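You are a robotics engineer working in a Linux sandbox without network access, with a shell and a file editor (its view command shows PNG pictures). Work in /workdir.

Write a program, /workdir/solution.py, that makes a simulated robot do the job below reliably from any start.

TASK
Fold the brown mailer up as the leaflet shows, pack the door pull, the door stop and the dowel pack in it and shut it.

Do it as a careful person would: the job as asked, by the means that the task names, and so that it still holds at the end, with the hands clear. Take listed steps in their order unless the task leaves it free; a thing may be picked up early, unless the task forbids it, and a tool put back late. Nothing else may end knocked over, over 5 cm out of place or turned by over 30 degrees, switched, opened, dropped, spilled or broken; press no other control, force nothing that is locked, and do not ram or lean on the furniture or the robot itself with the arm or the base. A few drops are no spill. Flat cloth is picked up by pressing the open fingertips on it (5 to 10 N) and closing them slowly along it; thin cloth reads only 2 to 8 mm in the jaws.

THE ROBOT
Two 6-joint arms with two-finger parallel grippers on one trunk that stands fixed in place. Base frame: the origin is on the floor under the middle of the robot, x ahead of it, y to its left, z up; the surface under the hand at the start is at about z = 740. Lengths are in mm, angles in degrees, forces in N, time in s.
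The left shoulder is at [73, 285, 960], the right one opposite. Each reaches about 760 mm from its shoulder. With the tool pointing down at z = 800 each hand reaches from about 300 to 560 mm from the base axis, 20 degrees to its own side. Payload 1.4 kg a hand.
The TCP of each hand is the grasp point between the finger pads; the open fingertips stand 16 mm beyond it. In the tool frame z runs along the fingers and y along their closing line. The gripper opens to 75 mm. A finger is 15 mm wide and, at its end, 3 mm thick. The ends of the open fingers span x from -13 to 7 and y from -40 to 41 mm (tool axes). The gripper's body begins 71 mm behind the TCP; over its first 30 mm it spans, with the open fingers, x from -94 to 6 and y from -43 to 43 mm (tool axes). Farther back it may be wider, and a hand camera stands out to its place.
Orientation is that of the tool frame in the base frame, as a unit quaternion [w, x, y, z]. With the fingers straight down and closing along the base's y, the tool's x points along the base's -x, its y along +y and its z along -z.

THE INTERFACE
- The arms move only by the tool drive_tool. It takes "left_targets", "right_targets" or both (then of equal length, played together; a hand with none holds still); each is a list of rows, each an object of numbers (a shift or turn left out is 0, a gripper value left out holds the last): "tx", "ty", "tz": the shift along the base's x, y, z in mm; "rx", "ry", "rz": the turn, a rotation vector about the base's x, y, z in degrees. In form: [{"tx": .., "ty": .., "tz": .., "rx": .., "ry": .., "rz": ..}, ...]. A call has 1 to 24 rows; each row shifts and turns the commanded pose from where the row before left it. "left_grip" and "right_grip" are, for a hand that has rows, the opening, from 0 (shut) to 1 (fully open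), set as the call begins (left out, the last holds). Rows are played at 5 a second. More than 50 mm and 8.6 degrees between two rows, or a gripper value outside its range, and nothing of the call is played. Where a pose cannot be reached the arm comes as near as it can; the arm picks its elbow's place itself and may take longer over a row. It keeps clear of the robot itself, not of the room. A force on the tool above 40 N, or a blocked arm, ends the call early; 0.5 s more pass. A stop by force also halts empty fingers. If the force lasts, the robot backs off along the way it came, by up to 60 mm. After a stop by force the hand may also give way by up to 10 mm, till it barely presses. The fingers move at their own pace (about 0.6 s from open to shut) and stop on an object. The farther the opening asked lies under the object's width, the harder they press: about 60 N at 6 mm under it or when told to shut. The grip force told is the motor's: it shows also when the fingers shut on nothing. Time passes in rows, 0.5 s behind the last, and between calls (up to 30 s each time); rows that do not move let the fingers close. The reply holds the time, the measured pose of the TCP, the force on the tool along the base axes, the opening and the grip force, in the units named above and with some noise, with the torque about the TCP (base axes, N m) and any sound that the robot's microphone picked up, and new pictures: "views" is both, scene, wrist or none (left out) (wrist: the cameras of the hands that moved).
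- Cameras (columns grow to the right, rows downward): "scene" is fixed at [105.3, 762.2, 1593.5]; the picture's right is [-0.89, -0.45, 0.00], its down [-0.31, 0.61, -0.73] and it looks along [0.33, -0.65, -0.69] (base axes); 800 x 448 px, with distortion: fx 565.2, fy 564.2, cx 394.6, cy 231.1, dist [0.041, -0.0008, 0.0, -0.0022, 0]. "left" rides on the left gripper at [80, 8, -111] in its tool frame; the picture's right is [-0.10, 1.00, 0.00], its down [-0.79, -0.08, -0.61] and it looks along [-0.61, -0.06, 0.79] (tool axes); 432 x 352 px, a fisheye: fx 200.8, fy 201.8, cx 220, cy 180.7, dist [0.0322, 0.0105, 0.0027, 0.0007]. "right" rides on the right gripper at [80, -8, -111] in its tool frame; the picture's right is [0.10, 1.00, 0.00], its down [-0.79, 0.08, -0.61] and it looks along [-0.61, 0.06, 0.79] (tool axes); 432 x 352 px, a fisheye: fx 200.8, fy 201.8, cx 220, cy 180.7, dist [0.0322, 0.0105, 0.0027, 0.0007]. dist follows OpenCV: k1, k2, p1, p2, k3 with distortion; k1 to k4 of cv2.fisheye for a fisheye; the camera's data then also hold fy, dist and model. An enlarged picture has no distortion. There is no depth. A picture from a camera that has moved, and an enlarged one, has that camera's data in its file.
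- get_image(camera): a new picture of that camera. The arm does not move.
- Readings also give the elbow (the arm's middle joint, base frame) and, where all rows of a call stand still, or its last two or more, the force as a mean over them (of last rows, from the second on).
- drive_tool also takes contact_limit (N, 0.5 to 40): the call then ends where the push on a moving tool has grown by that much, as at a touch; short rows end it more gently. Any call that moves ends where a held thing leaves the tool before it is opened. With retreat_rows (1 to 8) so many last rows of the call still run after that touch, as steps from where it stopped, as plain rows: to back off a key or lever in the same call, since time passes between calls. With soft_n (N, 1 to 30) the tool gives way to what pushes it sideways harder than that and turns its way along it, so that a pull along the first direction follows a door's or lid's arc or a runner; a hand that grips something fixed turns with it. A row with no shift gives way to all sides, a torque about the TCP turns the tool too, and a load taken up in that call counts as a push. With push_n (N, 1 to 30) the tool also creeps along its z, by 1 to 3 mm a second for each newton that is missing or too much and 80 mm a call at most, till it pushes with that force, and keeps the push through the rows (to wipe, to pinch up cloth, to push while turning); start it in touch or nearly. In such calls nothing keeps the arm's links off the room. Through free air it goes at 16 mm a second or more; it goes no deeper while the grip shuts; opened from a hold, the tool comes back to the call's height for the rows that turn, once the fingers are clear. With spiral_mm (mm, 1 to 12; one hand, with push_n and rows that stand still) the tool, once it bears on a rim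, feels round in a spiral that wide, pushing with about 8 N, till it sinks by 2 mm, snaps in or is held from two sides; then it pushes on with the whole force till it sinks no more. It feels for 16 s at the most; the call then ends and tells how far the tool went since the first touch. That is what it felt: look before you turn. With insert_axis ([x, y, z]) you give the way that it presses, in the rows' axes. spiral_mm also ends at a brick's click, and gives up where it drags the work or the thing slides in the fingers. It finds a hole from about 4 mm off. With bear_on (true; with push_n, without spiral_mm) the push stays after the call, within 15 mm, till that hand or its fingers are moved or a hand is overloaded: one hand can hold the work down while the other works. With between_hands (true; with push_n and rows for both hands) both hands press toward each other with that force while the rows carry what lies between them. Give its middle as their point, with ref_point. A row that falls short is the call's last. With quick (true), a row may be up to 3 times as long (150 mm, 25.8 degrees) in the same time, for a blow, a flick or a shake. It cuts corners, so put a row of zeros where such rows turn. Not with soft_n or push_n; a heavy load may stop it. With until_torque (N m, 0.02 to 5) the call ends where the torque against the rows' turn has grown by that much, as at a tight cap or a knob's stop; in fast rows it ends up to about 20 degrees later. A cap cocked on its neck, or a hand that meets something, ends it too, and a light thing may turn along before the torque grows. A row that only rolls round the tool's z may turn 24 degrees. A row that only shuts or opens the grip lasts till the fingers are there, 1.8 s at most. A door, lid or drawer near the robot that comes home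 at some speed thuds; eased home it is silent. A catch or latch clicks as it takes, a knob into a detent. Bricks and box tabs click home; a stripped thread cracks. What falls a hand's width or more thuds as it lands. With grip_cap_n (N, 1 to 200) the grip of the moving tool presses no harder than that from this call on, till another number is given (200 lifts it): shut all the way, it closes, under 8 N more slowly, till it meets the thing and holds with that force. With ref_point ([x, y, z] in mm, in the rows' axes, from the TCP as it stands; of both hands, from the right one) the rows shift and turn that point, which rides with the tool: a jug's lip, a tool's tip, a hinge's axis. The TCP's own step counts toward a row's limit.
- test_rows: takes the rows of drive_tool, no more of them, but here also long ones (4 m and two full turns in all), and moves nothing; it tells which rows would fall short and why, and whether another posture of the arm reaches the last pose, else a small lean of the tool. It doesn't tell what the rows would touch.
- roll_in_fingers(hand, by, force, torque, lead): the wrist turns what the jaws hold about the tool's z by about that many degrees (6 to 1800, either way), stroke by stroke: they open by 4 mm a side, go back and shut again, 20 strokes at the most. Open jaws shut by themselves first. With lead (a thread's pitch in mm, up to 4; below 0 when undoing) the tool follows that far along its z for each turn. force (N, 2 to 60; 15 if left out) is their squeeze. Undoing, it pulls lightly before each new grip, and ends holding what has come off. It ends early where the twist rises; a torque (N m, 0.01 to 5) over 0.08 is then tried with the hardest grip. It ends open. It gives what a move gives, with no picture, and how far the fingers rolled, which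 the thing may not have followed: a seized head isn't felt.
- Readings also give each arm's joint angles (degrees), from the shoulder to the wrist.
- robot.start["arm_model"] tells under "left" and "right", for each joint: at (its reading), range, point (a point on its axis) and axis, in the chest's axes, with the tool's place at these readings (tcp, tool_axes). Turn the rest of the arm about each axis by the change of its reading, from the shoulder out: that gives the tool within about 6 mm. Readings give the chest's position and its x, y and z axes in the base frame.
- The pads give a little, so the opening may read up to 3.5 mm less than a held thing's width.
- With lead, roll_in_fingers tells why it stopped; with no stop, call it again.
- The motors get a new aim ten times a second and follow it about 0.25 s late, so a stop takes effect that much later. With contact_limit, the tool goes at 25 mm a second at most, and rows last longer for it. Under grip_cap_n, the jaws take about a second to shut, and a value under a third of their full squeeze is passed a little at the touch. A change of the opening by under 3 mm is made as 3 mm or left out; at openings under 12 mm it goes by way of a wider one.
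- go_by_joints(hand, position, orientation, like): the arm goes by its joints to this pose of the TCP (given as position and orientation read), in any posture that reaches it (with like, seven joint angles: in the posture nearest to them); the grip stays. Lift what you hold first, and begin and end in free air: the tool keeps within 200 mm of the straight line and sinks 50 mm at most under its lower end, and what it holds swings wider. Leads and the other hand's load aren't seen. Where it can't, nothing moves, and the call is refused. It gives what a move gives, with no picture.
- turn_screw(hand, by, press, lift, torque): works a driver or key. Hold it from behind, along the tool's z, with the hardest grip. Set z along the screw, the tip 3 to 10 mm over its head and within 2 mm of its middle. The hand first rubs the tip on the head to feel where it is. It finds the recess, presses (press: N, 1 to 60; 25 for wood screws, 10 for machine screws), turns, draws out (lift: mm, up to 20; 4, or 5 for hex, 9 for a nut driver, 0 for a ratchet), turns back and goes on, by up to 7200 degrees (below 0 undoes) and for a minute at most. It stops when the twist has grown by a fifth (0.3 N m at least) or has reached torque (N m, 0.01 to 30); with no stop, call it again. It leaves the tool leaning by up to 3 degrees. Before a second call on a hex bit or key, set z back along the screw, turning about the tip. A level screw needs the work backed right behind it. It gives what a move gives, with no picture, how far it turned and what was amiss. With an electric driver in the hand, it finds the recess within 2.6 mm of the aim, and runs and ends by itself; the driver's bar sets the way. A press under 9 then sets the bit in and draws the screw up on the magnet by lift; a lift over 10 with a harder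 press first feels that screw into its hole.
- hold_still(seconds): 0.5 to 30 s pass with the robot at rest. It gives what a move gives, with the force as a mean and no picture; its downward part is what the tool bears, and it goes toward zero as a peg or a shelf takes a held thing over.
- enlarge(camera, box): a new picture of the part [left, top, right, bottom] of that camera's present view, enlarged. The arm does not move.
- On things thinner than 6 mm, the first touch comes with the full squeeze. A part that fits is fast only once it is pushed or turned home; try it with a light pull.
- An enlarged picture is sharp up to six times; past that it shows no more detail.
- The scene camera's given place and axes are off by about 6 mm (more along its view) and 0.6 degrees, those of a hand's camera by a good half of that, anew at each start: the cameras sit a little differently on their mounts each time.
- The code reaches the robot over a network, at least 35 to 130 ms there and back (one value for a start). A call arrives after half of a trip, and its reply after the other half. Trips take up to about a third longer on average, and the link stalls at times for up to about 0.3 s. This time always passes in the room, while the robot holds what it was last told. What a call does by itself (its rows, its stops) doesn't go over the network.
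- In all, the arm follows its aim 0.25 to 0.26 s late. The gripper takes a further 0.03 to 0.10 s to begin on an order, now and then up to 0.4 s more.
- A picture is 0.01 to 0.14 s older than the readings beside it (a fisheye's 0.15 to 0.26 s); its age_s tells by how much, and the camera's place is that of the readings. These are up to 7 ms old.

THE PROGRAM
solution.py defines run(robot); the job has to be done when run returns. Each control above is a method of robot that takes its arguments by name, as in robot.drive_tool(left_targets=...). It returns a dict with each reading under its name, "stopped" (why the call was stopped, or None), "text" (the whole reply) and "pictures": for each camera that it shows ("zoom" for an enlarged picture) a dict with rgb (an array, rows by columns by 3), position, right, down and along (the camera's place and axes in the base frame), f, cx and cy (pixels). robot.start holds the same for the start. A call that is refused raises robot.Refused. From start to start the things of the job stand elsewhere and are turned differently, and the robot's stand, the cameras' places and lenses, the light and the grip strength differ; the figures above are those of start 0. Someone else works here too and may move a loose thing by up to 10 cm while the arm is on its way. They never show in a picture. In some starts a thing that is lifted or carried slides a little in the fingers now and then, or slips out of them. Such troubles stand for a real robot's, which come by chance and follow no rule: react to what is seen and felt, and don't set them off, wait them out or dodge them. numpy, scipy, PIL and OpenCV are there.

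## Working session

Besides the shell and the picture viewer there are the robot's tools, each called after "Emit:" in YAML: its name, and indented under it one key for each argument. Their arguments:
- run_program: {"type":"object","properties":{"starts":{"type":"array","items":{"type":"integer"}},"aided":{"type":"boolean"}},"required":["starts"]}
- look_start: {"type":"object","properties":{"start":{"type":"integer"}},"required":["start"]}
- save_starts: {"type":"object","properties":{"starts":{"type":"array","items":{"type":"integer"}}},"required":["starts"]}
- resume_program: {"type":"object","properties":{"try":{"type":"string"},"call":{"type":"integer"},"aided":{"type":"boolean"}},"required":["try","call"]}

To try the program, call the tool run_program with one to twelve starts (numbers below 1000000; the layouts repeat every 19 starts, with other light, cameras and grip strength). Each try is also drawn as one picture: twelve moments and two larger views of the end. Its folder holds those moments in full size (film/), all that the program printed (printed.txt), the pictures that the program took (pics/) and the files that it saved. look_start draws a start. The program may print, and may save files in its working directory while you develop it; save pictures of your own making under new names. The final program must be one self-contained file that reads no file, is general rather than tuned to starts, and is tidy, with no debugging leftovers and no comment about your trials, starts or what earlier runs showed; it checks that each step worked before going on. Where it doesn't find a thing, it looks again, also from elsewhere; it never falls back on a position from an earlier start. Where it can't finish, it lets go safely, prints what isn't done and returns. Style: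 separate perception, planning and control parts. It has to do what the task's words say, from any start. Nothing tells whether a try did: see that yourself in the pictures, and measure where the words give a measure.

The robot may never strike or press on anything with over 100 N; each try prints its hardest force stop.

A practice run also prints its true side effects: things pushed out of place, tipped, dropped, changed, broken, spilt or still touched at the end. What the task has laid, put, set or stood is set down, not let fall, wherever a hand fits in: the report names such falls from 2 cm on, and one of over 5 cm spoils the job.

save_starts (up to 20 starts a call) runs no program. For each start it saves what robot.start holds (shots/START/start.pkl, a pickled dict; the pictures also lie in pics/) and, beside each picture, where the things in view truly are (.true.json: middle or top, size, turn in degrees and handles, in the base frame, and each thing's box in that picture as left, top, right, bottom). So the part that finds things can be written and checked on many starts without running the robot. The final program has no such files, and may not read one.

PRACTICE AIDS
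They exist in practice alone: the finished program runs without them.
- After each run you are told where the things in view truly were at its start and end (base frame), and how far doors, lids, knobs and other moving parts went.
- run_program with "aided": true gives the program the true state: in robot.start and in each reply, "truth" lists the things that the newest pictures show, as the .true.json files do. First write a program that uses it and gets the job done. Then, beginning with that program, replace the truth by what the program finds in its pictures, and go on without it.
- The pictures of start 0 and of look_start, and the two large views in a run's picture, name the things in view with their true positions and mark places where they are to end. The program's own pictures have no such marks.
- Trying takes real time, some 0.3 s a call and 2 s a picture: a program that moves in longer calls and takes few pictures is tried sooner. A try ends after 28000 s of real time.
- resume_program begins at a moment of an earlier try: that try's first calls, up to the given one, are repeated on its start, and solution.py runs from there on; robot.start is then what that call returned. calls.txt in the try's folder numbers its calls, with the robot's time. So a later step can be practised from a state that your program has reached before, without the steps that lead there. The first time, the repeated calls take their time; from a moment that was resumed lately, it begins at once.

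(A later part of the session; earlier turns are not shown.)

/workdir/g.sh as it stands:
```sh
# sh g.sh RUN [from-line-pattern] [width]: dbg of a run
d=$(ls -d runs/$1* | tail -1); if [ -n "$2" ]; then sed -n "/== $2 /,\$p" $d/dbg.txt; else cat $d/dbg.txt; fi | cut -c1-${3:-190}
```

```bash
cd /workdir; cat f/control.py f/bench.py
```

```text
from perception import *

NO_FORCE = np.zeros(3)
SHELF = 162, 852
ESCAPES = (0, 0), (60, 0), (130, 0), (210, 0), (290, 0), (20, 70), (90, 90)


class Setback(Exception):
    """A step did not go as planned."""


def require(condition, complaint):
    if not condition:
        raise Setback(complaint)


@lru_cache(None)
def hand_spheres(gap):
    """Centres, in the tool frame, and radii of spheres that cover the gripper and its camera."""
    spheres = [(x, s * (gap / 2 + r / 2), FINGERTIP - h, r) for s in (1, -1)
               for h, back, r in ((4, -4, 4), (12, -10, 4), (22, -17, 5), (36, -30, 8), (52, -48, 11), (64, -70, 12))
               for x in np.linspace(back, 6.5 - r, 1 + int((6.5 - back) / (1.6 * r)))]
    wide = max(41, gap / 2 + 22) - 12
    spheres += [(x, y, -70, 14) for x in np.linspace(-82, -6, 5) for y in np.linspace(-wide, wide, 5)]
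    spheres += [(-44, 0, z, 38) for z in (-100, -130, -160)] + [(x, 0, -128, 12) for x in (10, 30, 50)]
    return np.array(spheres + [(88, 0, -120, 26)])


def shelf_distance(points):
    return np.hypot(np.maximum(points[:, 0] - SHELF[0], 0), np.maximum(points[:, 2] - SHELF[1], 0))


def spacing(spheres, others):
    """Distance of each sphere from the nearest of some others."""
    return (np.linalg.norm(spheres[0][:, None] - others[0], axis=-1) - others[1]).min(1) - spheres[1]


class Arm:
    """Turns wanted fingertip poses and forces into joint aims that allow for soft joints, friction and play."""
    STIFFNESS = np.array([80, 80, 80, 10, 10, 10.0])
    FRICTION = np.array([0.35, 1.25, 0.88, 0.7, 0.82, 0.52])
    PLAY = np.array([0.19, 0.06, 0.05, 0.08, 0.1, 0.0])

    def __init__(self, name, start):
        self.name = name
        self.side = 1 if name == 'left' else -1
        self.stated = self.chain = Chain(start['arm_model'][name])
        self.base = self.stated.points[0] * [1, 1, 0] + TABLE * UP
        self.bias = np.array([0, 0, -0.25, 0, 0, 0])
        self.point = np.array([0, 0, FINGERTIP])
        self.cargo = np.zeros((0, 4))
        self.grip = None
        self.adrift = False
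        self.read(start)
        self.restart()

    def read(self, reply):
        rough = np.array(reply[self.name + '_joint angles'])[Chain.JOINTS]
        self.reading = self.stated.solve(np.array(reply[self.name + '_position']),
                                         from_quat(reply[self.name + '_orientation']), rough, steps=4)[0]
        self.gap = reply[self.name + '_finger_gap']
        self.gripping = self.gap > 0.9 and reply[self.name + '_gripper_force'] > 2

    def restart(self):
        """Plan on from where the arm stands."""
        self.aim = self.wanted = self.farthest = self.reading
        self.sense, self.trim = np.zeros(6), np.zeros(6)
        self.force = NO_FORCE
        self.queue = []
        self.played()

    def played(self):
        self.last_played = self.wanted, self.farthest, self.sense, self.trim, self.force

    def cancel(self):
        """Forget the rows that have not been played."""
        self.wanted, self.farthest, self.sense, self.trim, self.force = self.last_played
        self.queue, self.grip = [], None

    @property
    def q(self):
        """The joint angles, which trail their motors by the play."""
        return self.reading - self.PLAY * self.last_played[2]

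    def pose(self, q=None):
        """Place of the working point, and the tool axes."""
        tcp, rot = self.chain.pose(self.q if q is None else q)
        return tcp + rot @ self.point, rot

    def planned(self):
        return self.pose(self.wanted)

    def solve(self, place, rot, q):
        return self.chain.solve(place - rot @ self.point, rot, q)

    def posture(self, place, rot):
        """Joint readings for a pose, wherever the arm stands now, and by how much they miss it."""
        azimuth = heading(place - self.base)
        likely, best = -to_rotvec(leaning(azimuth).T @ rot)[2], None
        for roll in sorted((0, -80, 80), key=lambda roll: abs(roll - likely))[:2]:
            found = self.solve(place, rot, np.array([azimuth, 50, 60, 40, 90, roll]))
            best = found if best is None or found[1] < best[1] else best
            if best[1] < 0.1:
                break
        return best

    def margin(self, q):
        """Degrees left to the nearest joint limit."""
        return np.abs(q[:, None] - self.chain.range).min()

    def spheres(self, q, gap=None, chain=None):
        """Centres and radii of spheres that cover the arm from the elbow on, with what it carries."""
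        tcp, rot, points, directions = (chain or self.chain).links(q)
        gap = max(self.gap, (self.grip or 0) * JAW) if gap is None else gap
        hand = np.r_[hand_spheres(round(gap)), self.cargo]
        wrist = np.array([(points[3] + points[4]) / 2, points[4], points[4]]) + np.outer((-20, -32, 33), directions[4])
        links = np.r_[np.linspace(points[2], points[3], 9), wrist]
        return np.r_[tcp + hand[:, :3] @ rot.T, links], np.r_[hand[:, 3], [36] * 8, 47, 38, 39, 37]

    def room(self, q, things, beside=None, beyond=0, gap=None):
        """Least distance of the arm, from so far behind the fingertips on, to things, table, shelf and other arm."""
        points, sizes = self.spheres(q, gap)
        counted = np.linalg.norm(points - self.pose(q)[0], axis=1) >= beyond
        points, sizes = points[counted], sizes[counted]
        room = (np.min([things.query(points)[0], points[:, 2] - TABLE, shelf_distance(points)], 0) - sizes).min()
        return room if beside is None else min(room, spacing((points, sizes), beside).min() - 20)

    def step(self, q, force):
        moved = q - self.farthest
        self.sense = np.where((moved * self.sense <= 0) & (np.abs(moved) > 0.15), np.sign(moved), self.sense)
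        self.farthest = np.where(moved * self.sense > 0, q, self.farthest)
        self.wanted, self.force = q, force
        self.send(self.FRICTION * self.sense)

    def torque(self, force, at):
        """What the joints must give for a force at some point."""
        _, _, points, directions = self.chain.links(self.wanted)
        return np.cross(directions, at - points) @ force / 1000

    def send(self, lead, counter=NO_FORCE, at=NO_FORCE):
        torque = self.torque(self.force, self.planned()[0]) + self.torque(counter, at)
        aim = self.wanted + self.bias + self.trim + lead + self.PLAY * self.sense + np.degrees(torque / self.STIFFNESS)
        self.queue.append(np.clip(aim, self.chain.range[:, 0] + 0.3, self.chain.range[:, 1] - 0.3))

    def brace(self, counter=NO_FORCE, at=NO_FORCE):
        """Queue a row in which the arm stands firm in its friction and answers a force at some point."""
        self.send(0, counter, at)

    def line(self, place=None, rot=None, force=None, speed=120, spin=35, rows=1):
        """Queue a straight move of the working point, ending with this force on what it touches."""
        p0, r0 = self.planned()
        f0 = self.force
        shift = np.zeros(3) if place is None else place - p0
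        swing = np.zeros(3) if rot is None else to_rotvec(rot @ r0.T)
        force = f0 if force is None else np.asarray(force, float)
        rows = int(max(rows, np.ceil(5 * max(np.linalg.norm(shift) / speed, np.linalg.norm(swing) / spin) - 0.02)))
        for f in np.arange(1, rows + 1) / rows:
            q, miss = self.solve(p0 + f * shift, from_rotvec(f * swing) @ r0, self.wanted)
            require(miss < 15, f'the {self.name} arm cannot reach there')
            self.step(q, f0 + f * (force - f0))

    def press(self, force, rows=4):
        """Queue a push from where the arm stands, with enough in hand for the friction of the joints."""
        needed = np.degrees(self.torque(force, self.planned()[0]) / self.STIFFNESS) / self.FRICTION
        self.sense, self.farthest = np.where(np.abs(needed) > 0.7, np.sign(needed), self.sense), self.wanted
        self.line(force=force, rows=rows)

    def row(self, place, rot=None, force=None):
        """Queue a move that takes a single row, to keep in step with the other arm."""
        self.line(place, rot, force, speed=np.inf, spin=np.inf)

    def shift(self, by=NO_FORCE, back=0, **options):
        """Queue a straight move by so much, and so far back along the fingers."""
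        place, rot = self.planned()
        self.line(place + by - back * rot[:, 2], **options)

    def route(self, stations):
        """Postures, a row apart, of an eased move by the joints through some postures."""
        stations = np.array([self.wanted, *stations])
        poses = [self.pose(q) for q in stations]
        rows = [0.01 + max(np.abs(qb - qa).max() / 6, np.linalg.norm(b[0] - a[0]) / 32,
                           np.linalg.norm(to_rotvec(b[1] @ a[1].T)) / 6)
                for qa, qb, a, b in zip(stations, stations[1:], poses, poses[1:])]
        marks, count = np.r_[0, np.cumsum(rows)], 3 + int(sum(rows))
        at = marks[-1] * (1 - cos(180 * np.arange(1, count + 1) / count)) / 2
        return np.stack([np.interp(at, marks, joint) for joint in stations.T], 1)

    def correct(self):
        """Queue a nudge that takes out what is left of the error at the end of a free move."""
        error = self.wanted - self.q
        sense = np.where(np.abs(error) > 0.1, np.sign(error), self.sense)
        nudge = np.where(np.abs(error) > 0.1, error + 0.8 * (self.FRICTION + self.PLAY) * (sense - self.sense), 0)
        self.queue.append(self.aim + nudge)
        self.sense, self.farthest = sense, self.wanted

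    def stiffen(self):
        """Lean against whatever load has pushed the arm off its plan."""
        self.trim = np.clip(self.trim + 0.8 * (self.wanted - self.q), -9, 9)

    def relax(self, rows=3):
        """Queue rows in which the arm stops pressing and leaning."""
        force, trim = self.force, self.trim
        for f in np.linspace(1, 0, rows + 1)[1:]:
            self.trim = f * trim
            self.step(self.wanted, f * force)

    def use(self, finger=None, gap=None):
        """Work with the middle of the fingertips, or with the one fingertip that lies toward a direction."""
        gap = self.gap if gap is None else gap
        across = 0 if finger is None else np.sign(self.planned()[1][:, 1] @ finger) * gap / 2
        self.point = np.array([0, across, FINGERTIP])

    def open(self, gap):
        self.grip = float(np.clip(gap / JAW, 0, 1))

    @property
    def home(self):
        """Where the arm waits: high, on its own side and out of the other's way."""
        return np.array([250, 470 * self.side, 960.0]), leaning(35 * self.side)


class Rig:
    """Plays the queued moves of both arms."""

    def __init__(self, robot):
        self.robot = robot
        self.left, self.right = self.arms = Arm('left', robot.start), Arm('right', robot.start)
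        self.clicks = 0

    def other(self, arm):
        return self.left if arm is self.right else self.right

    def call(self, control, **arguments):
        try:
            reply = getattr(self.robot, control)(**arguments)
        except self.robot.Refused as refusal:
            raise Setback(f'the robot refused: {refusal}')
        if 'left_position' in reply:
            for arm in self.arms:
                arm.read(reply)
        self.clicks += sum(line.count('click') for line in reply['text'].splitlines() if 'heard' in line)
        return reply

    def go(self, still=0, **options):
        """Play what is queued, and then so many rows that stand still."""
        arms = [arm for arm in self.arms if arm.queue or arm.grip is not None]
        if not arms:
            return self.wait(still / 5) if still else None
        rows = {arm: [] for arm in arms}
        for i in range(max(1, *(len(arm.queue) for arm in arms)) + still):
            steps = {}
            for arm in arms:
                p0, r0 = arm.stated.pose(arm.aim)
                arm.aim = arm.queue[i] if i < len(arm.queue) else arm.aim
                p1, r1 = arm.stated.pose(arm.aim)
                steps[arm] = np.r_[p1 - p0, to_rotvec(r1 @ r0.T)]
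            parts = 1 + int(max(max(np.linalg.norm(s[:3]) / 49, np.linalg.norm(s[3:]) / 8.5) for s in steps.values()))
            for arm in arms:
                rows[arm] += [dict(zip(('tx', 'ty', 'tz', 'rx', 'ry', 'rz'), (steps[arm] / parts).tolist()))] * parts
        options.update({arm.name + '_grip': arm.grip for arm in arms if arm.grip is not None})
        for arm in arms:
            arm.queue, arm.grip = [], None
            arm.played()
        try:
            self.play(rows, options)
        except Setback:
            for arm in arms:
                arm.restart()
                arm.adrift = True
            raise
        for arm in arms:
            if arm.adrift and not arm.force.any() and arm.room(arm.wanted, cKDTree(self.obstacles())) > 6:
                self.anchor(arm)

    def play(self, rows, options):
        """Send rows, call by call; where the robot holds a row back a little, go on behind it."""
        held_back = 0
        while any(rows.values()):
            reply = self.call('drive_tool', **{arm.name + '_targets': rows[arm][:24] for arm in rows}, **options)
            shorts = re.findall(r'(left|right) hand out of reach.*?row (\d+).*?short by ([\d.]+)', reply['text'])
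            held_back += sum(float(by) for _, _, by in shorts)
            require(not reply['stopped'] and held_back < 30, 'a move was cut short')
            for name, _, _ in shorts:
                getattr(self, name).adrift = True
            done = min((int(row) for _, row, _ in shorts), default=24)
            rows = {arm: rest[done:] for arm, rest in rows.items()}

    def wait(self, seconds):
        self.call('hold_still', seconds=max(0.5, seconds))

    def anchor(self, arm):
        """In free air, tell the robot anew where the arm is to be, since a stop leaves that uncertain."""
        tcp, rot = arm.stated.pose(arm.aim)
        x, y, z, w = Rotation.from_matrix(rot).as_quat().tolist()
        with suppress(Setback):
            self.call('go_by_joints', hand=arm.name, position=tcp.tolist(), orientation=[w, x, y, z],
                      like=np.insert(arm.aim, 2, 0).tolist())
            arm.adrift = False

    def obstacles(self):
        return np.zeros((1, 3))

    def travel(self, arm, place, rot):
        """Queue a move through free air, by the shortest of some ways that keeps clear of everything."""
        goal, miss = arm.posture(place, rot)
        require(miss < 15, f'the {arm.name} arm cannot reach there')
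        things, other = cKDTree(self.obstacles()), self.other(arm)
        beside, start = other.spheres(other.wanted), arm.planned()[0]
        at_start, at_goal = (arm.room(q, things, beside) for q in (arm.wanted, goal))

        def raised(q, height, back):
            p, r = arm.pose(q)
            return arm.solve(p + height * UP - back * r[:, 2], r, q)[0]

        def ways():
            yield []
            home = arm.posture(*arm.home)[0]
            outs, ins = ([raised(q, *escape) for escape in ESCAPES] for q in (arm.wanted, goal))
            yield from sorted(([a, *via, b] for via in ([], [home], [raised(home, 130, 0)]) for a in outs for b in ins),
                              key=lambda way: np.abs(np.diff([arm.wanted, *way, goal], axis=0)).max(1).sum())

        def lack(q):
            here = arm.pose(q)[0]
            need = min(30, at_start + 0.2 * np.linalg.norm(here - start), at_goal + 0.2 * np.linalg.norm(here - place))
            return (need - arm.room(q, things, beside)) * 20 / max(need, 12)

        least, best = 14, None
        for way in ways():
            route, worst = arm.route([*way, goal]), 0
            for q in route[np.argsort(np.arange(len(route)) % 4, kind='stable')]:
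                worst = max(worst, lack(q))
                if worst >= least:
                    break
            else:
                least, best = worst, route
            if least < 3:
                break
        require(best is not None, f'the {arm.name} arm finds no free way')
        arm.trim = np.zeros(6)
        for q in best:
            arm.step(q, NO_FORCE)

    def settle(self, arm, tolerance=1.5):
        """Play what is queued and bring the arm onto its planned place."""
        self.go(still=2)
        for _ in range(3):
            if np.linalg.norm(arm.pose()[0] - arm.planned()[0]) > tolerance:
                arm.correct()
                self.go(still=2)

    def rest(self, *arms):
        """Send arms to where they wait; one that finds the other in its way goes last."""
        for turns_left, arm in zip(range(len(arms) * 2 - 2, -1, -1), arms * 2):
            arm.use()
            if np.linalg.norm(arm.planned()[0] - arm.home[0]) > 5:
                try:
                    self.travel(arm, *arm.home)
                except Setback:
                    if turns_left < 2:
                        raise
                self.go()
from planning import *

REACH = 730
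FIRM = 40


class Bench(Rig):
    """The robot with its cameras, and what it knows of the table and the things on it."""

    def __init__(self, robot):
        super().__init__(robot)
        self.cameras = {arm: HandCamera(arm, robot.start) for arm in self.arms}
        self.box = self.table = None
        self.wares, self.locked = {}, set()
        self.views, self.doubts, self.shift, self.lead_of = [], {}, 12, {}
        self.rounds = 0

    def obstacles(self, but=None):
        things = [self.box, self.table, *(ware for name, ware in self.wares.items() if name != but)]
        return np.vstack([np.zeros((1, 3)), *(thing.cloud() for thing in things if thing)])

    def shoot(self, arm):
        picture = self.call('get_image', camera=arm.name)['pictures'][arm.name]
        return self.cameras[arm].view(picture, self.other(arm))

    def shoot_from(self, arm, place, rot):
        arm.use()
        self.travel(arm, place, rot)
        self.go(still=3)
        return self.shoot(arm)

    def views_of(self, arm, target, distance, count=3):
        """Pictures of a target from one place after another."""
        other = self.other(arm)
        arm.use()
        poses = viewpoints(arm, target, distance, cKDTree(self.obstacles()), other.spheres(other.wanted))
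        for pose in islice(poses, 0, 2 * count, 2):
            yield self.shoot_from(arm, *pose)

    def find_blank(self):
        """Rough pose of the flat blank, from where the hands are or else from over the table."""
        def sighting(view):
            blank = search_blank(view)
            return register(view, blank)[1], blank

        fitting, blank = max((sighting(self.shoot(arm)) for arm in self.arms), key=lambda found: found[0])
        self.rest(*self.arms)
        for arm in self.arms:
            for pose in survey_poses(arm)[:2]:
                if fitting < 100:
                    fitting, blank = sighting(self.shoot_from(arm, *pose))
            self.rest(arm)
        require(fitting >= 100, 'the mailer is not to be seen')
        return blank

    def calibrate(self):
        """Learn where the hands and their cameras truly are, with the flat blank as the pattern."""
        blank, sightings = self.find_blank(), []
        self.rounds += 1
        for arm in self.arms:
            camera, lags, views = self.cameras[arm], [], []
            target = (blank.point((0, 50, 0)) + (400, 90 * arm.side, TABLE)) / 2
            for pose in calibration_poses(arm, target, 10, self.rounds):
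                view, fitting = sight_blank(self.shoot_from(arm, *pose), blank)
                lags.append(arm.wanted - arm.q)
                if fitting > 100:
                    views.append(view)
                    sightings.append((camera, arm.q, view))
            require(len(views) >= 6, 'the mailer is not seen well enough')
            arm.bias = arm.bias + 0.7 * np.mean(lags, 0)
            camera.learn_table(views, blank)
            self.rest(arm)
        blank, misfit = fit_arms(sightings, blank)
        require(misfit < 2.5, 'the views of the mailer do not agree')
        self.box = blank

    def survey(self, arms):
        views = []
        for arm in arms:
            views += [self.shoot_from(arm, *pose) for pose in survey_poses(arm)]
            views.append(self.shoot_from(arm, *arm.home))
        return views

    def candidates(self, views, name, near=None):
        """Where a ware seems to lie within reach, off the other wares."""
        others = [ware for other, ware in self.wares.items() if other != name]
        return [ware for ware in find_wares(views, name, self.box, self.table, near)
                if np.linalg.norm(ware.origin - self.nearer(ware).base) < REACH
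                and all(np.linalg.norm(ware.origin - other.origin) > 20 for other in others)]

    def nearer(self, ware):
        return self.left if ware.y > 0 else self.right

    def close_look(self, ware):
        """A ware as it is seen from close by, at or near a place, or None."""
        arm = self.nearer(ware)
        self.rest(self.other(arm))
        arm.open(JAW)
        for view in self.views_of(arm, ware.origin, 270, 2):
            for found in self.candidates([view], ware.name, ware):
                return found
        return None

    def locate(self, name):
        """Look for a ware where it last lay, and else all over the table."""
        found = self.wares.get(name) and self.close_look(self.wares[name])
        if not found:
            self.wares.pop(name, None)
            self.rest(*self.arms)
            guesses = self.candidates(self.survey(self.arms), name)
            found = next(filter(None, map(self.close_look, guesses[:3])), None)
        require(found, f'the {name} is not to be found')
        self.wares[name] = found
        return found

    def expect(self, folds=None, doubt=0, shift=12):
        """The mailer has been touched: these folds should now be so, give or take a doubt."""
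        if self.views:
            self.views, self.doubts, self.shift = [], {}, 0
        self.box = self.box.folded(folds or {})
        self.doubts.update(dict.fromkeys(folds or {}, doubt))
        self.shift = max(self.shift, shift)

    def doubt(self, doubts):
        """Allow for so many degrees, at least, in these folds at the next look."""
        self.doubts.update({name: max(doubt, self.doubts.get(name, 0)) for name, doubt in doubts.items()})

    def loose(self):
        """The panels that stand off the table and can still swing."""
        return [name for name, face in zip(PANELS, self.box.faces())
                if face[:, 2].max() > TABLE + 25 and name not in self.locked | {'base'}]

    def absorb(self, view):
        """Fit the mailer to a new view, with those taken since it was touched; tells whether it was found."""
        doubts = {**dict.fromkeys(self.loose(), 7), **{name: doubt for name, doubt in self.doubts.items() if doubt}}
        fit = fit_mailer(self.box, [*self.views[-2:], view], doubts, self.shift)
        if fit.quality >= 0.68:
            self.box, self.views, self.lead_of = fit.box, fit.taken, fit.lead
        return fit.quality >= 0.68

    def inspect(self, arm, panel='base'):
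        """Look at the mailer, unless it has been seen since it was touched, and again till a panel's fold is clear."""
        def clear():
            return self.views and self.lead_of.get(panel, np.inf) > 12

        if panel != 'base':
            self.doubt({panel: 20})
        spot = (dict(zip(PANELS, self.box.faces()))[panel].mean(0) + self.box.point((0, 0, 40))) / 2
        for view in () if clear() else self.views_of(arm, spot, 330):
            if self.absorb(view) and clear():
                break
        require(self.views, 'the mailer cannot be made out')
        return self.box

    def glance(self, arm, tolerance=25):
        """Play what is queued and check, from where the hand then is, that the mailer is still in its place."""
        before = self.box
        self.go(still=3)
        require(self.absorb(self.shoot(arm)) and self.box.apart(before) < tolerance, 'the mailer is not where it was')
        return self.box

    def press_on(self, arm, place, force):
        """Queue a gentle landing on a place below, and a push on it."""
        arm.line(place + 12 * UP, speed=70)
        arm.line(place, speed=20)
        arm.line(force=-force * UP, rows=4)

    def approach(self, arm, place, rot, gap, distance=55):
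        """Queue the way to a spot so far behind a pose, along the fingers."""
        arm.use()
        arm.open(gap)
        self.travel(arm, place - distance * rot[:, 2], rot)

    def nip(self, arms, squeeze):
        """Shut the fingers on card, and make sure that it is between them."""
        for arm in arms:
            arm.open(0)
        self.go(still=5, grip_cap_n=squeeze)
        require(all(0.9 < arm.gap < 6 for arm in arms), 'the fingers missed the card')

    def release(self, arm, gap, back):
        """Let go of a panel and draw the fingers off it."""
        arm.relax(2)
        self.go()
        arm.open(gap)
        self.go(still=2)
        arm.shift(back=back)

    def lead(self, grips, goal, rows, ease=True):
        """Queue the moves of hands that grip panels, and so take the mailer to another state."""
        start, poses = self.box, {arm: arm.planned() for arm in grips}
        for part in eased(rows) if ease else np.arange(1, rows + 1) / rows:
            state = start.toward(goal, part)
            for arm, panel in grips.items():
                arm.row(*riding(poses[arm], start.frames[panel], state.frames[panel]), NO_FORCE)
        self.box = goal
        self.expect()

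    def back_away(self, arm):
        """Let go of any card, and leave by the way that is most free."""
        arm.relax(2)
        if arm.gripping and not len(arm.cargo):
            self.release(arm, arm.gap + 20, 0)
        arm.use()
        things, (place, rot) = cKDTree(self.obstacles()), arm.planned()

        def freedom(shift):
            found = [arm.solve(place + part * shift, rot, arm.wanted) for part in (0.3, 0.6, 1)]
            return sum(min(arm.room(q, things), 30) - 3 * miss for q, miss in found)

        if arm.adrift or arm.room(arm.wanted, things) < 20:
            ways = [up * UP - back * rot[:, 2] for up, back in ((0, 70), (50, 50), (80, 0), (15, 15))]
            arm.shift(max(ways, key=freedom), speed=70)
        self.go()
```

```bash
cd /workdir; for s in 21 30 29; do echo "#### $s"; sh g.sh 091_start$s 5 200 | grep -v '   true ' | grep -v ' tip ' | head -60; done
```

```text
#### 21
[108] == 5 slide the mailer into reach  t=249 cpu=22
[110] see q 0.96 376 -38 21 d [ 0.3 -0.5] -0.0 
[115] see q 0.92 375 -38 21 d [-0.9 -0.5] -0.1 
[124] see q 0.99 426 -157 13 d [-1.3 -3.1] -0.6 
[128] see q 0.97 427 -156 13 d [ 0.1 -3.1] -0.4 
[137] see q 0.17 0.98 353 -150 -68 d [ 0.5 -2.2] -0.5 
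[141] see q 0.98 355 -150 -68 d [ 1.5 -0.6] -0.4 
[144] STOP stopped in row 19 (left hand): the arm was blocked (hand on something outside); the commanded pose is now the measured one []
[144] SETBACK a move was cut short ['slide_blank:2241', 'stroke:2262', 'go:1205', 'play:1222']
[145]  TRUE 312 -144 -79.7 tilt 0 
[154] see q 0.17 0.96 309 -144 -80 d [-0.4 -1.9] -0.5 
[159] see q 0.98 310 -145 -80 d [ 0.5 -0.9] -0.4 
[162] STOP stopped in row 17 (left hand): the arm was blocked (hand on something outside); the commanded pose is now the measured one []
[162] SETBACK a move was cut short ['slide_blank:2241', 'stroke:2262', 'go:1205', 'play:1222']
[163]  TRUE 298 -140 -83.7 tilt 0 
[172] see q 0.92 295 -139 -84 d [-0.2 -1.4] -0.5 
[177] see q 0.98 296 -140 -84 d [ 0.8 -0.6] -0.5 
[180] STOP stopped in row 16 (left hand): the arm was blocked (hand on something outside); the commanded pose is now the measured one []
[180] SETBACK a move was cut short ['slide_blank:2241', 'stroke:2262', 'go:1205', 'play:1222']
[181]  TRUE 291 -138 -84.7 tilt 0 
[190] see q 0.89 289 -137 -86 d [-1.  -0.8] -0.8 
[195] see q 0.98 290 -138 -85 d [ 0.  -0.1] -0.8 
[198] STOP stopped in row 15 (left hand): the arm was blocked (hand on something outside); the commanded pose is now the measured one []
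[198] SETBACK a move was cut short ['slide_blank:2241', 'stroke:2262', 'go:1205', 'play:1222']
[199]  TRUE 290 -138 -84.7 tilt 0 
[206] END t=496
#### 30
[86] == 5 slide the mailer into reach  t=176 cpu=11
[88] see q 0.98 493 -39 128 d [-0.   0.1] 0.1 
[92] see q 0.97 494 -39 128 d [-0.9 -0.7] 0.1 
[99] see q 0.98 471 25 166 d [ 0.5 -0.4] -0.8 
[104] see q 0.98 471 24 166 d [-0.   0.5] -0.7 
[112] see q 0.99 440 -55 -141 d [ 0.5 -0.9] -0.5 
[112] == 6 lift the front wall  t=238 cpu=13
[114] see front/51 q 0.96 440 -55 -141 d [ 0.7 -1.3] -0.6 
[128] see front/33 q 0.99 440 -54 -140 d [-0.4 -0.9] -0.4 front=29(32)
[128] == 7 lift the back wall  t=272 cpu=14
[130] see front/132 back/453 q 0.98 441 -54 -140 d [-0.7 -0.3] -0.4 front=31(32)
[143] see back/162 base+back/52 q 0.96 444 -56 -140 d [-1.2  0.9] -0.3 front=30(32) back=22(21) Rbe=12(-0) Lfe=-6
[143] == 8 fold the back wall up  t=307 cpu=16
[147] see back/334 base+back/282 q 0.93 443 -56 -141 d [-0.7  0.4] -0.5 front=29(32) back=23(21) Rbe=8 Lfe=-5(0)
[150] see q 0.96 442 -60 -140 d [2.8 2.3] 0.3 front=29(30) back=22(21) Rbe=8(-0) Lfe=-5(0)
[164] see back/289 Lbe/2 Rbe/12 q 0.98 441 -49 -141 d [-2.2 -0.8] 0.2 front=29 back=88(88) Rbe=-13(-14) Lbe=1(-14)
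[164] == 9 fold the front wall up  t=366 cpu=20
[168] see back/433 Lbe/1 Rbe/77 q 0.99 440 -48 -141 d [-1.6 -1.5] 0.3 front=29(28) back=88(88) Rfe=-5(0) Rbe=-13(-14)
[177] see front/89 q 0.97 441 -50 -142 d [-0.4 -1.6] -0.3 front=79(83) back=86(87) Rbe=-13(-14) Lfe=-6(-1) Lbe=-3(-14)
[177] == 10 fold the right back ear in  t=415 cpu=23
[177] SETBACK the left arm cannot reach there ['fold_ear:2431', 'hold_wall:2409', 'approach:1989', 'travel:1246']
[178]  TRUE 441 -52 -142.0 tilt 0 back=87 front=83 Lbe=-14 Rbe=-14
[183] see front/82 back/97 lid/33 tuck/3 Rfe/18 Rbe/14 Rw/34 Lfe/10 Lbe/6 Lw/33 q 0.94 440 -49 -142 d [-0.7 -2.3] -0.0 front=79(83) back=87(87) Rbe=-13(-14) Lbe=-14(-14)
[183] SETBACK the left arm cannot reach there ['fold_ear:2431', 'hold_wall:2409', 'approach:1989', 'travel:1246']
[184]  TRUE 441 -52 -142.0 tilt 0 back=87 front=83 Lbe=-14 Rbe=-14
[189] see front/88 back/91 lid/38 tuck/3 Rfe/14 Rbe/10 Rw/25 Lfe/8 Lbe/7 Lw/30 q 0.97 440 -49 -142 d [-0.6 -2.5] -0.1 front=79(83) back=87(87) Rbe=-13(-14) Lbe=-16(-14)
[189] SETBACK the left arm cannot reach there ['fold_ear:2431', 'hold_wall:2409', 'approach:1989', 'travel:1246']
[190]  TRUE 441 -52 -142.0 tilt 0 back=87 front=83 Lbe=-14 Rbe=-14
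[195] see front/83 back/89 lid/34 tuck/3 Rfe/15 Rbe/11 Rw/30 Lfe/7 Lbe/7 Lw/34 q 0.94 441 -50 -142 d [-0.9 -1.8] -0.1 front=79(83) back=87(87) Rbe=-13(-14) Lbe=-15(-14)
[195] SETBACK the left arm cannot reach there ['fold_ear:2431', 'hold_wall:2409', 'approach:1989', 'travel:1246']
[196]  TRUE 441 -52 -142.0 tilt 0 back=87 front=83 Lbe=-14 Rbe=-14
[199] END t=459
#### 29
[117] == 5 slide the mailer into reach  t=256 cpu=21
[120] see q 0.99 456 187 154 d [ 0.4 -0.6] 0.1 
[124] see q 0.97 455 187 154 d [ 0.9 -0.7] 0.1 
[131] see q 0.98 451 104 178 d [-2.2  0.1] 0.4 
[135] see q 0.99 450 104 178 d [-1.6  0.3] 0.6 
[142] see q 0.98 443 -68 -136 d [1.2 0.3] 0.7 
[142] == 6 lift the front wall  t=315 cpu=23
[144] see front/45 q 0.96 444 -67 -136 d [ 0.2 -0.5] 0.7 front=4(0)
[156] see front/29 q 0.99 448 -68 -136 d [-0.9 -0.2] 0.5 front=28(32)
[156] == 7 lift the back wall  t=348 cpu=24
[158] see front/118 back/420 q 0.96 448 -68 -136 d [-1.   0.4] 0.6 front=31(32)
[169] see back/126 base+back/32 q 0.98 449 -68 -136 d [-1.5  1.6] 0.4 front=29(31) back=23(21) Rbe=10(-0)
[169] == 8 fold the back wall up  t=380 cpu=26
[173] see back/331 base+back/270 q 0.96 448 -67 -137 d [-0.8  0.7] 0.3 front=26(31) back=24(21) Rbe=13
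[176] see q 0.93 450 -71 -136 d [1.1 3.8] 0.5 front=26(31) back=22(21) Rbe=9(-0)
[190] see back/211 Lbe/2 Rbe/14 q 0.97 450 -56 -137 d [-3.3  1. ] 0.2 front=26 back=88(87) Rbe=-13(-13) Lbe=1(-13)
[190] == 9 fold the front wall up  t=440 cpu=30
[194] see back/376 Lbe/1 Rbe/76 q 0.98 450 -56 -137 d [-3.3  0.4] 0.2 front=28(29) back=87(87) Rfe=4(-0) Rbe=-13(-13)
[203] see front/77 q 0.32 0.95 472 -74 -150 d [-2.1  2.9] -0.1 front=50(53) back=82(83) Rbe=-13(-13)
[203] SETBACK the front wall did not stay up ['fold_front_wall:2402']
[204]  TRUE 469 -72 -149.9 tilt 0 back=83 front=53 Rbe=-13
[209] see front/43 back/310 lid/199 tuck/33 Rfe/33 Rbe/27 Rw/66 Lfe/2 Lbe/3 Lw/8 q 0.93 473 -72 -150 d [-3.9  1.6] -0.1 front=50(53) back=84(83) Rbe=-12(-13) Lbe=-16
[212] see front/111 back/436 lid/258 tuck/54 Rfe/78 Rbe/81 Rw/88 Lfe/3 Lbe/3 Lw/8 q 0.91 473 -71 -150 d [-3.7  0.5] 0.0 front=51(53) back=83(83) Rbe=-12(-13) Lbe=-17
[221] see front/85 q 0.96 475 -75 -150 d [-4.   4.7] 0.9 front=79(82) back=84(83) Rbe=-12(-13) Lbe=-15
[221] == 10 fold the right back ear in  t=543 cpu=37
[221] SETBACK the left arm cannot reach there ['fold_ear:2431', 'hold_wall:2409', 'approach:1989', 'travel:1246']
[222]  TRUE 469 -72 -150.9 tilt 0 back=83 front=82 Rbe=-13
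[228] see front/56 back/84 lid/39 tuck/3 Rfe/17 Rbe/19 Rw/31 Lfe/8 Lbe/9 Lw/23 q 0.96 477 -77 -150 d [-4.2  7.7] 1.0 front=78(82) back=83(83) Rbe=-12(-13) Lbe=-13 Lw=-4(0)
[228] SETBACK the left arm cannot reach there ['fold_ear:2431', 'hold_wall:2409', 'approach:1989', 'travel:1246']
[229]  TRUE 469 -72 -150.9 tilt 0 back=83 front=82 Lbe=-13 Rbe=-13
[235] see front/107 back/97 lid/40 tuck/3 Rfe/26 Rbe/9 Rw/15 Lfe/16 Lbe/8 Lw/23 q 0.98 472 -73 -150 d [-2.5  1.8] 0.9 front=79(82) back=84(83) lid=5(1) Rbe=-12(-13) Rw=-4(0) Lbe=-15 Lw=-6(0)
[235] SETBACK the left arm cannot reach there ['fold_ear:2431', 'hold_wall:2409', 'approach:1989', 'travel:1246']
[236]  TRUE 469 -72 -150.9 tilt 0 back=83 front=82 Rbe=-13
[242] see front/63 back/82 lid/38 tuck/3 Rfe/18 Rbe/19 Rw/28 Lfe/10 Lbe/8 Lw/29 q 0.96 476 -76 -150 d [-4.2  6.2] 1.0 front=78(82) back=84(83) lid=5(1) Rbe=-12(-13) Rw=-5(0) Lbe=-13 Lw=-7(0)
[242] SETBACK the left arm cannot reach there ['fold_ear:2431', 'hold_wall:2409', 'approach:1989', 'travel:1246']
[243]  TRUE 469 -72 -150.9 tilt 0 back=83 front=82 Rbe=-13
[246] END t=594
```

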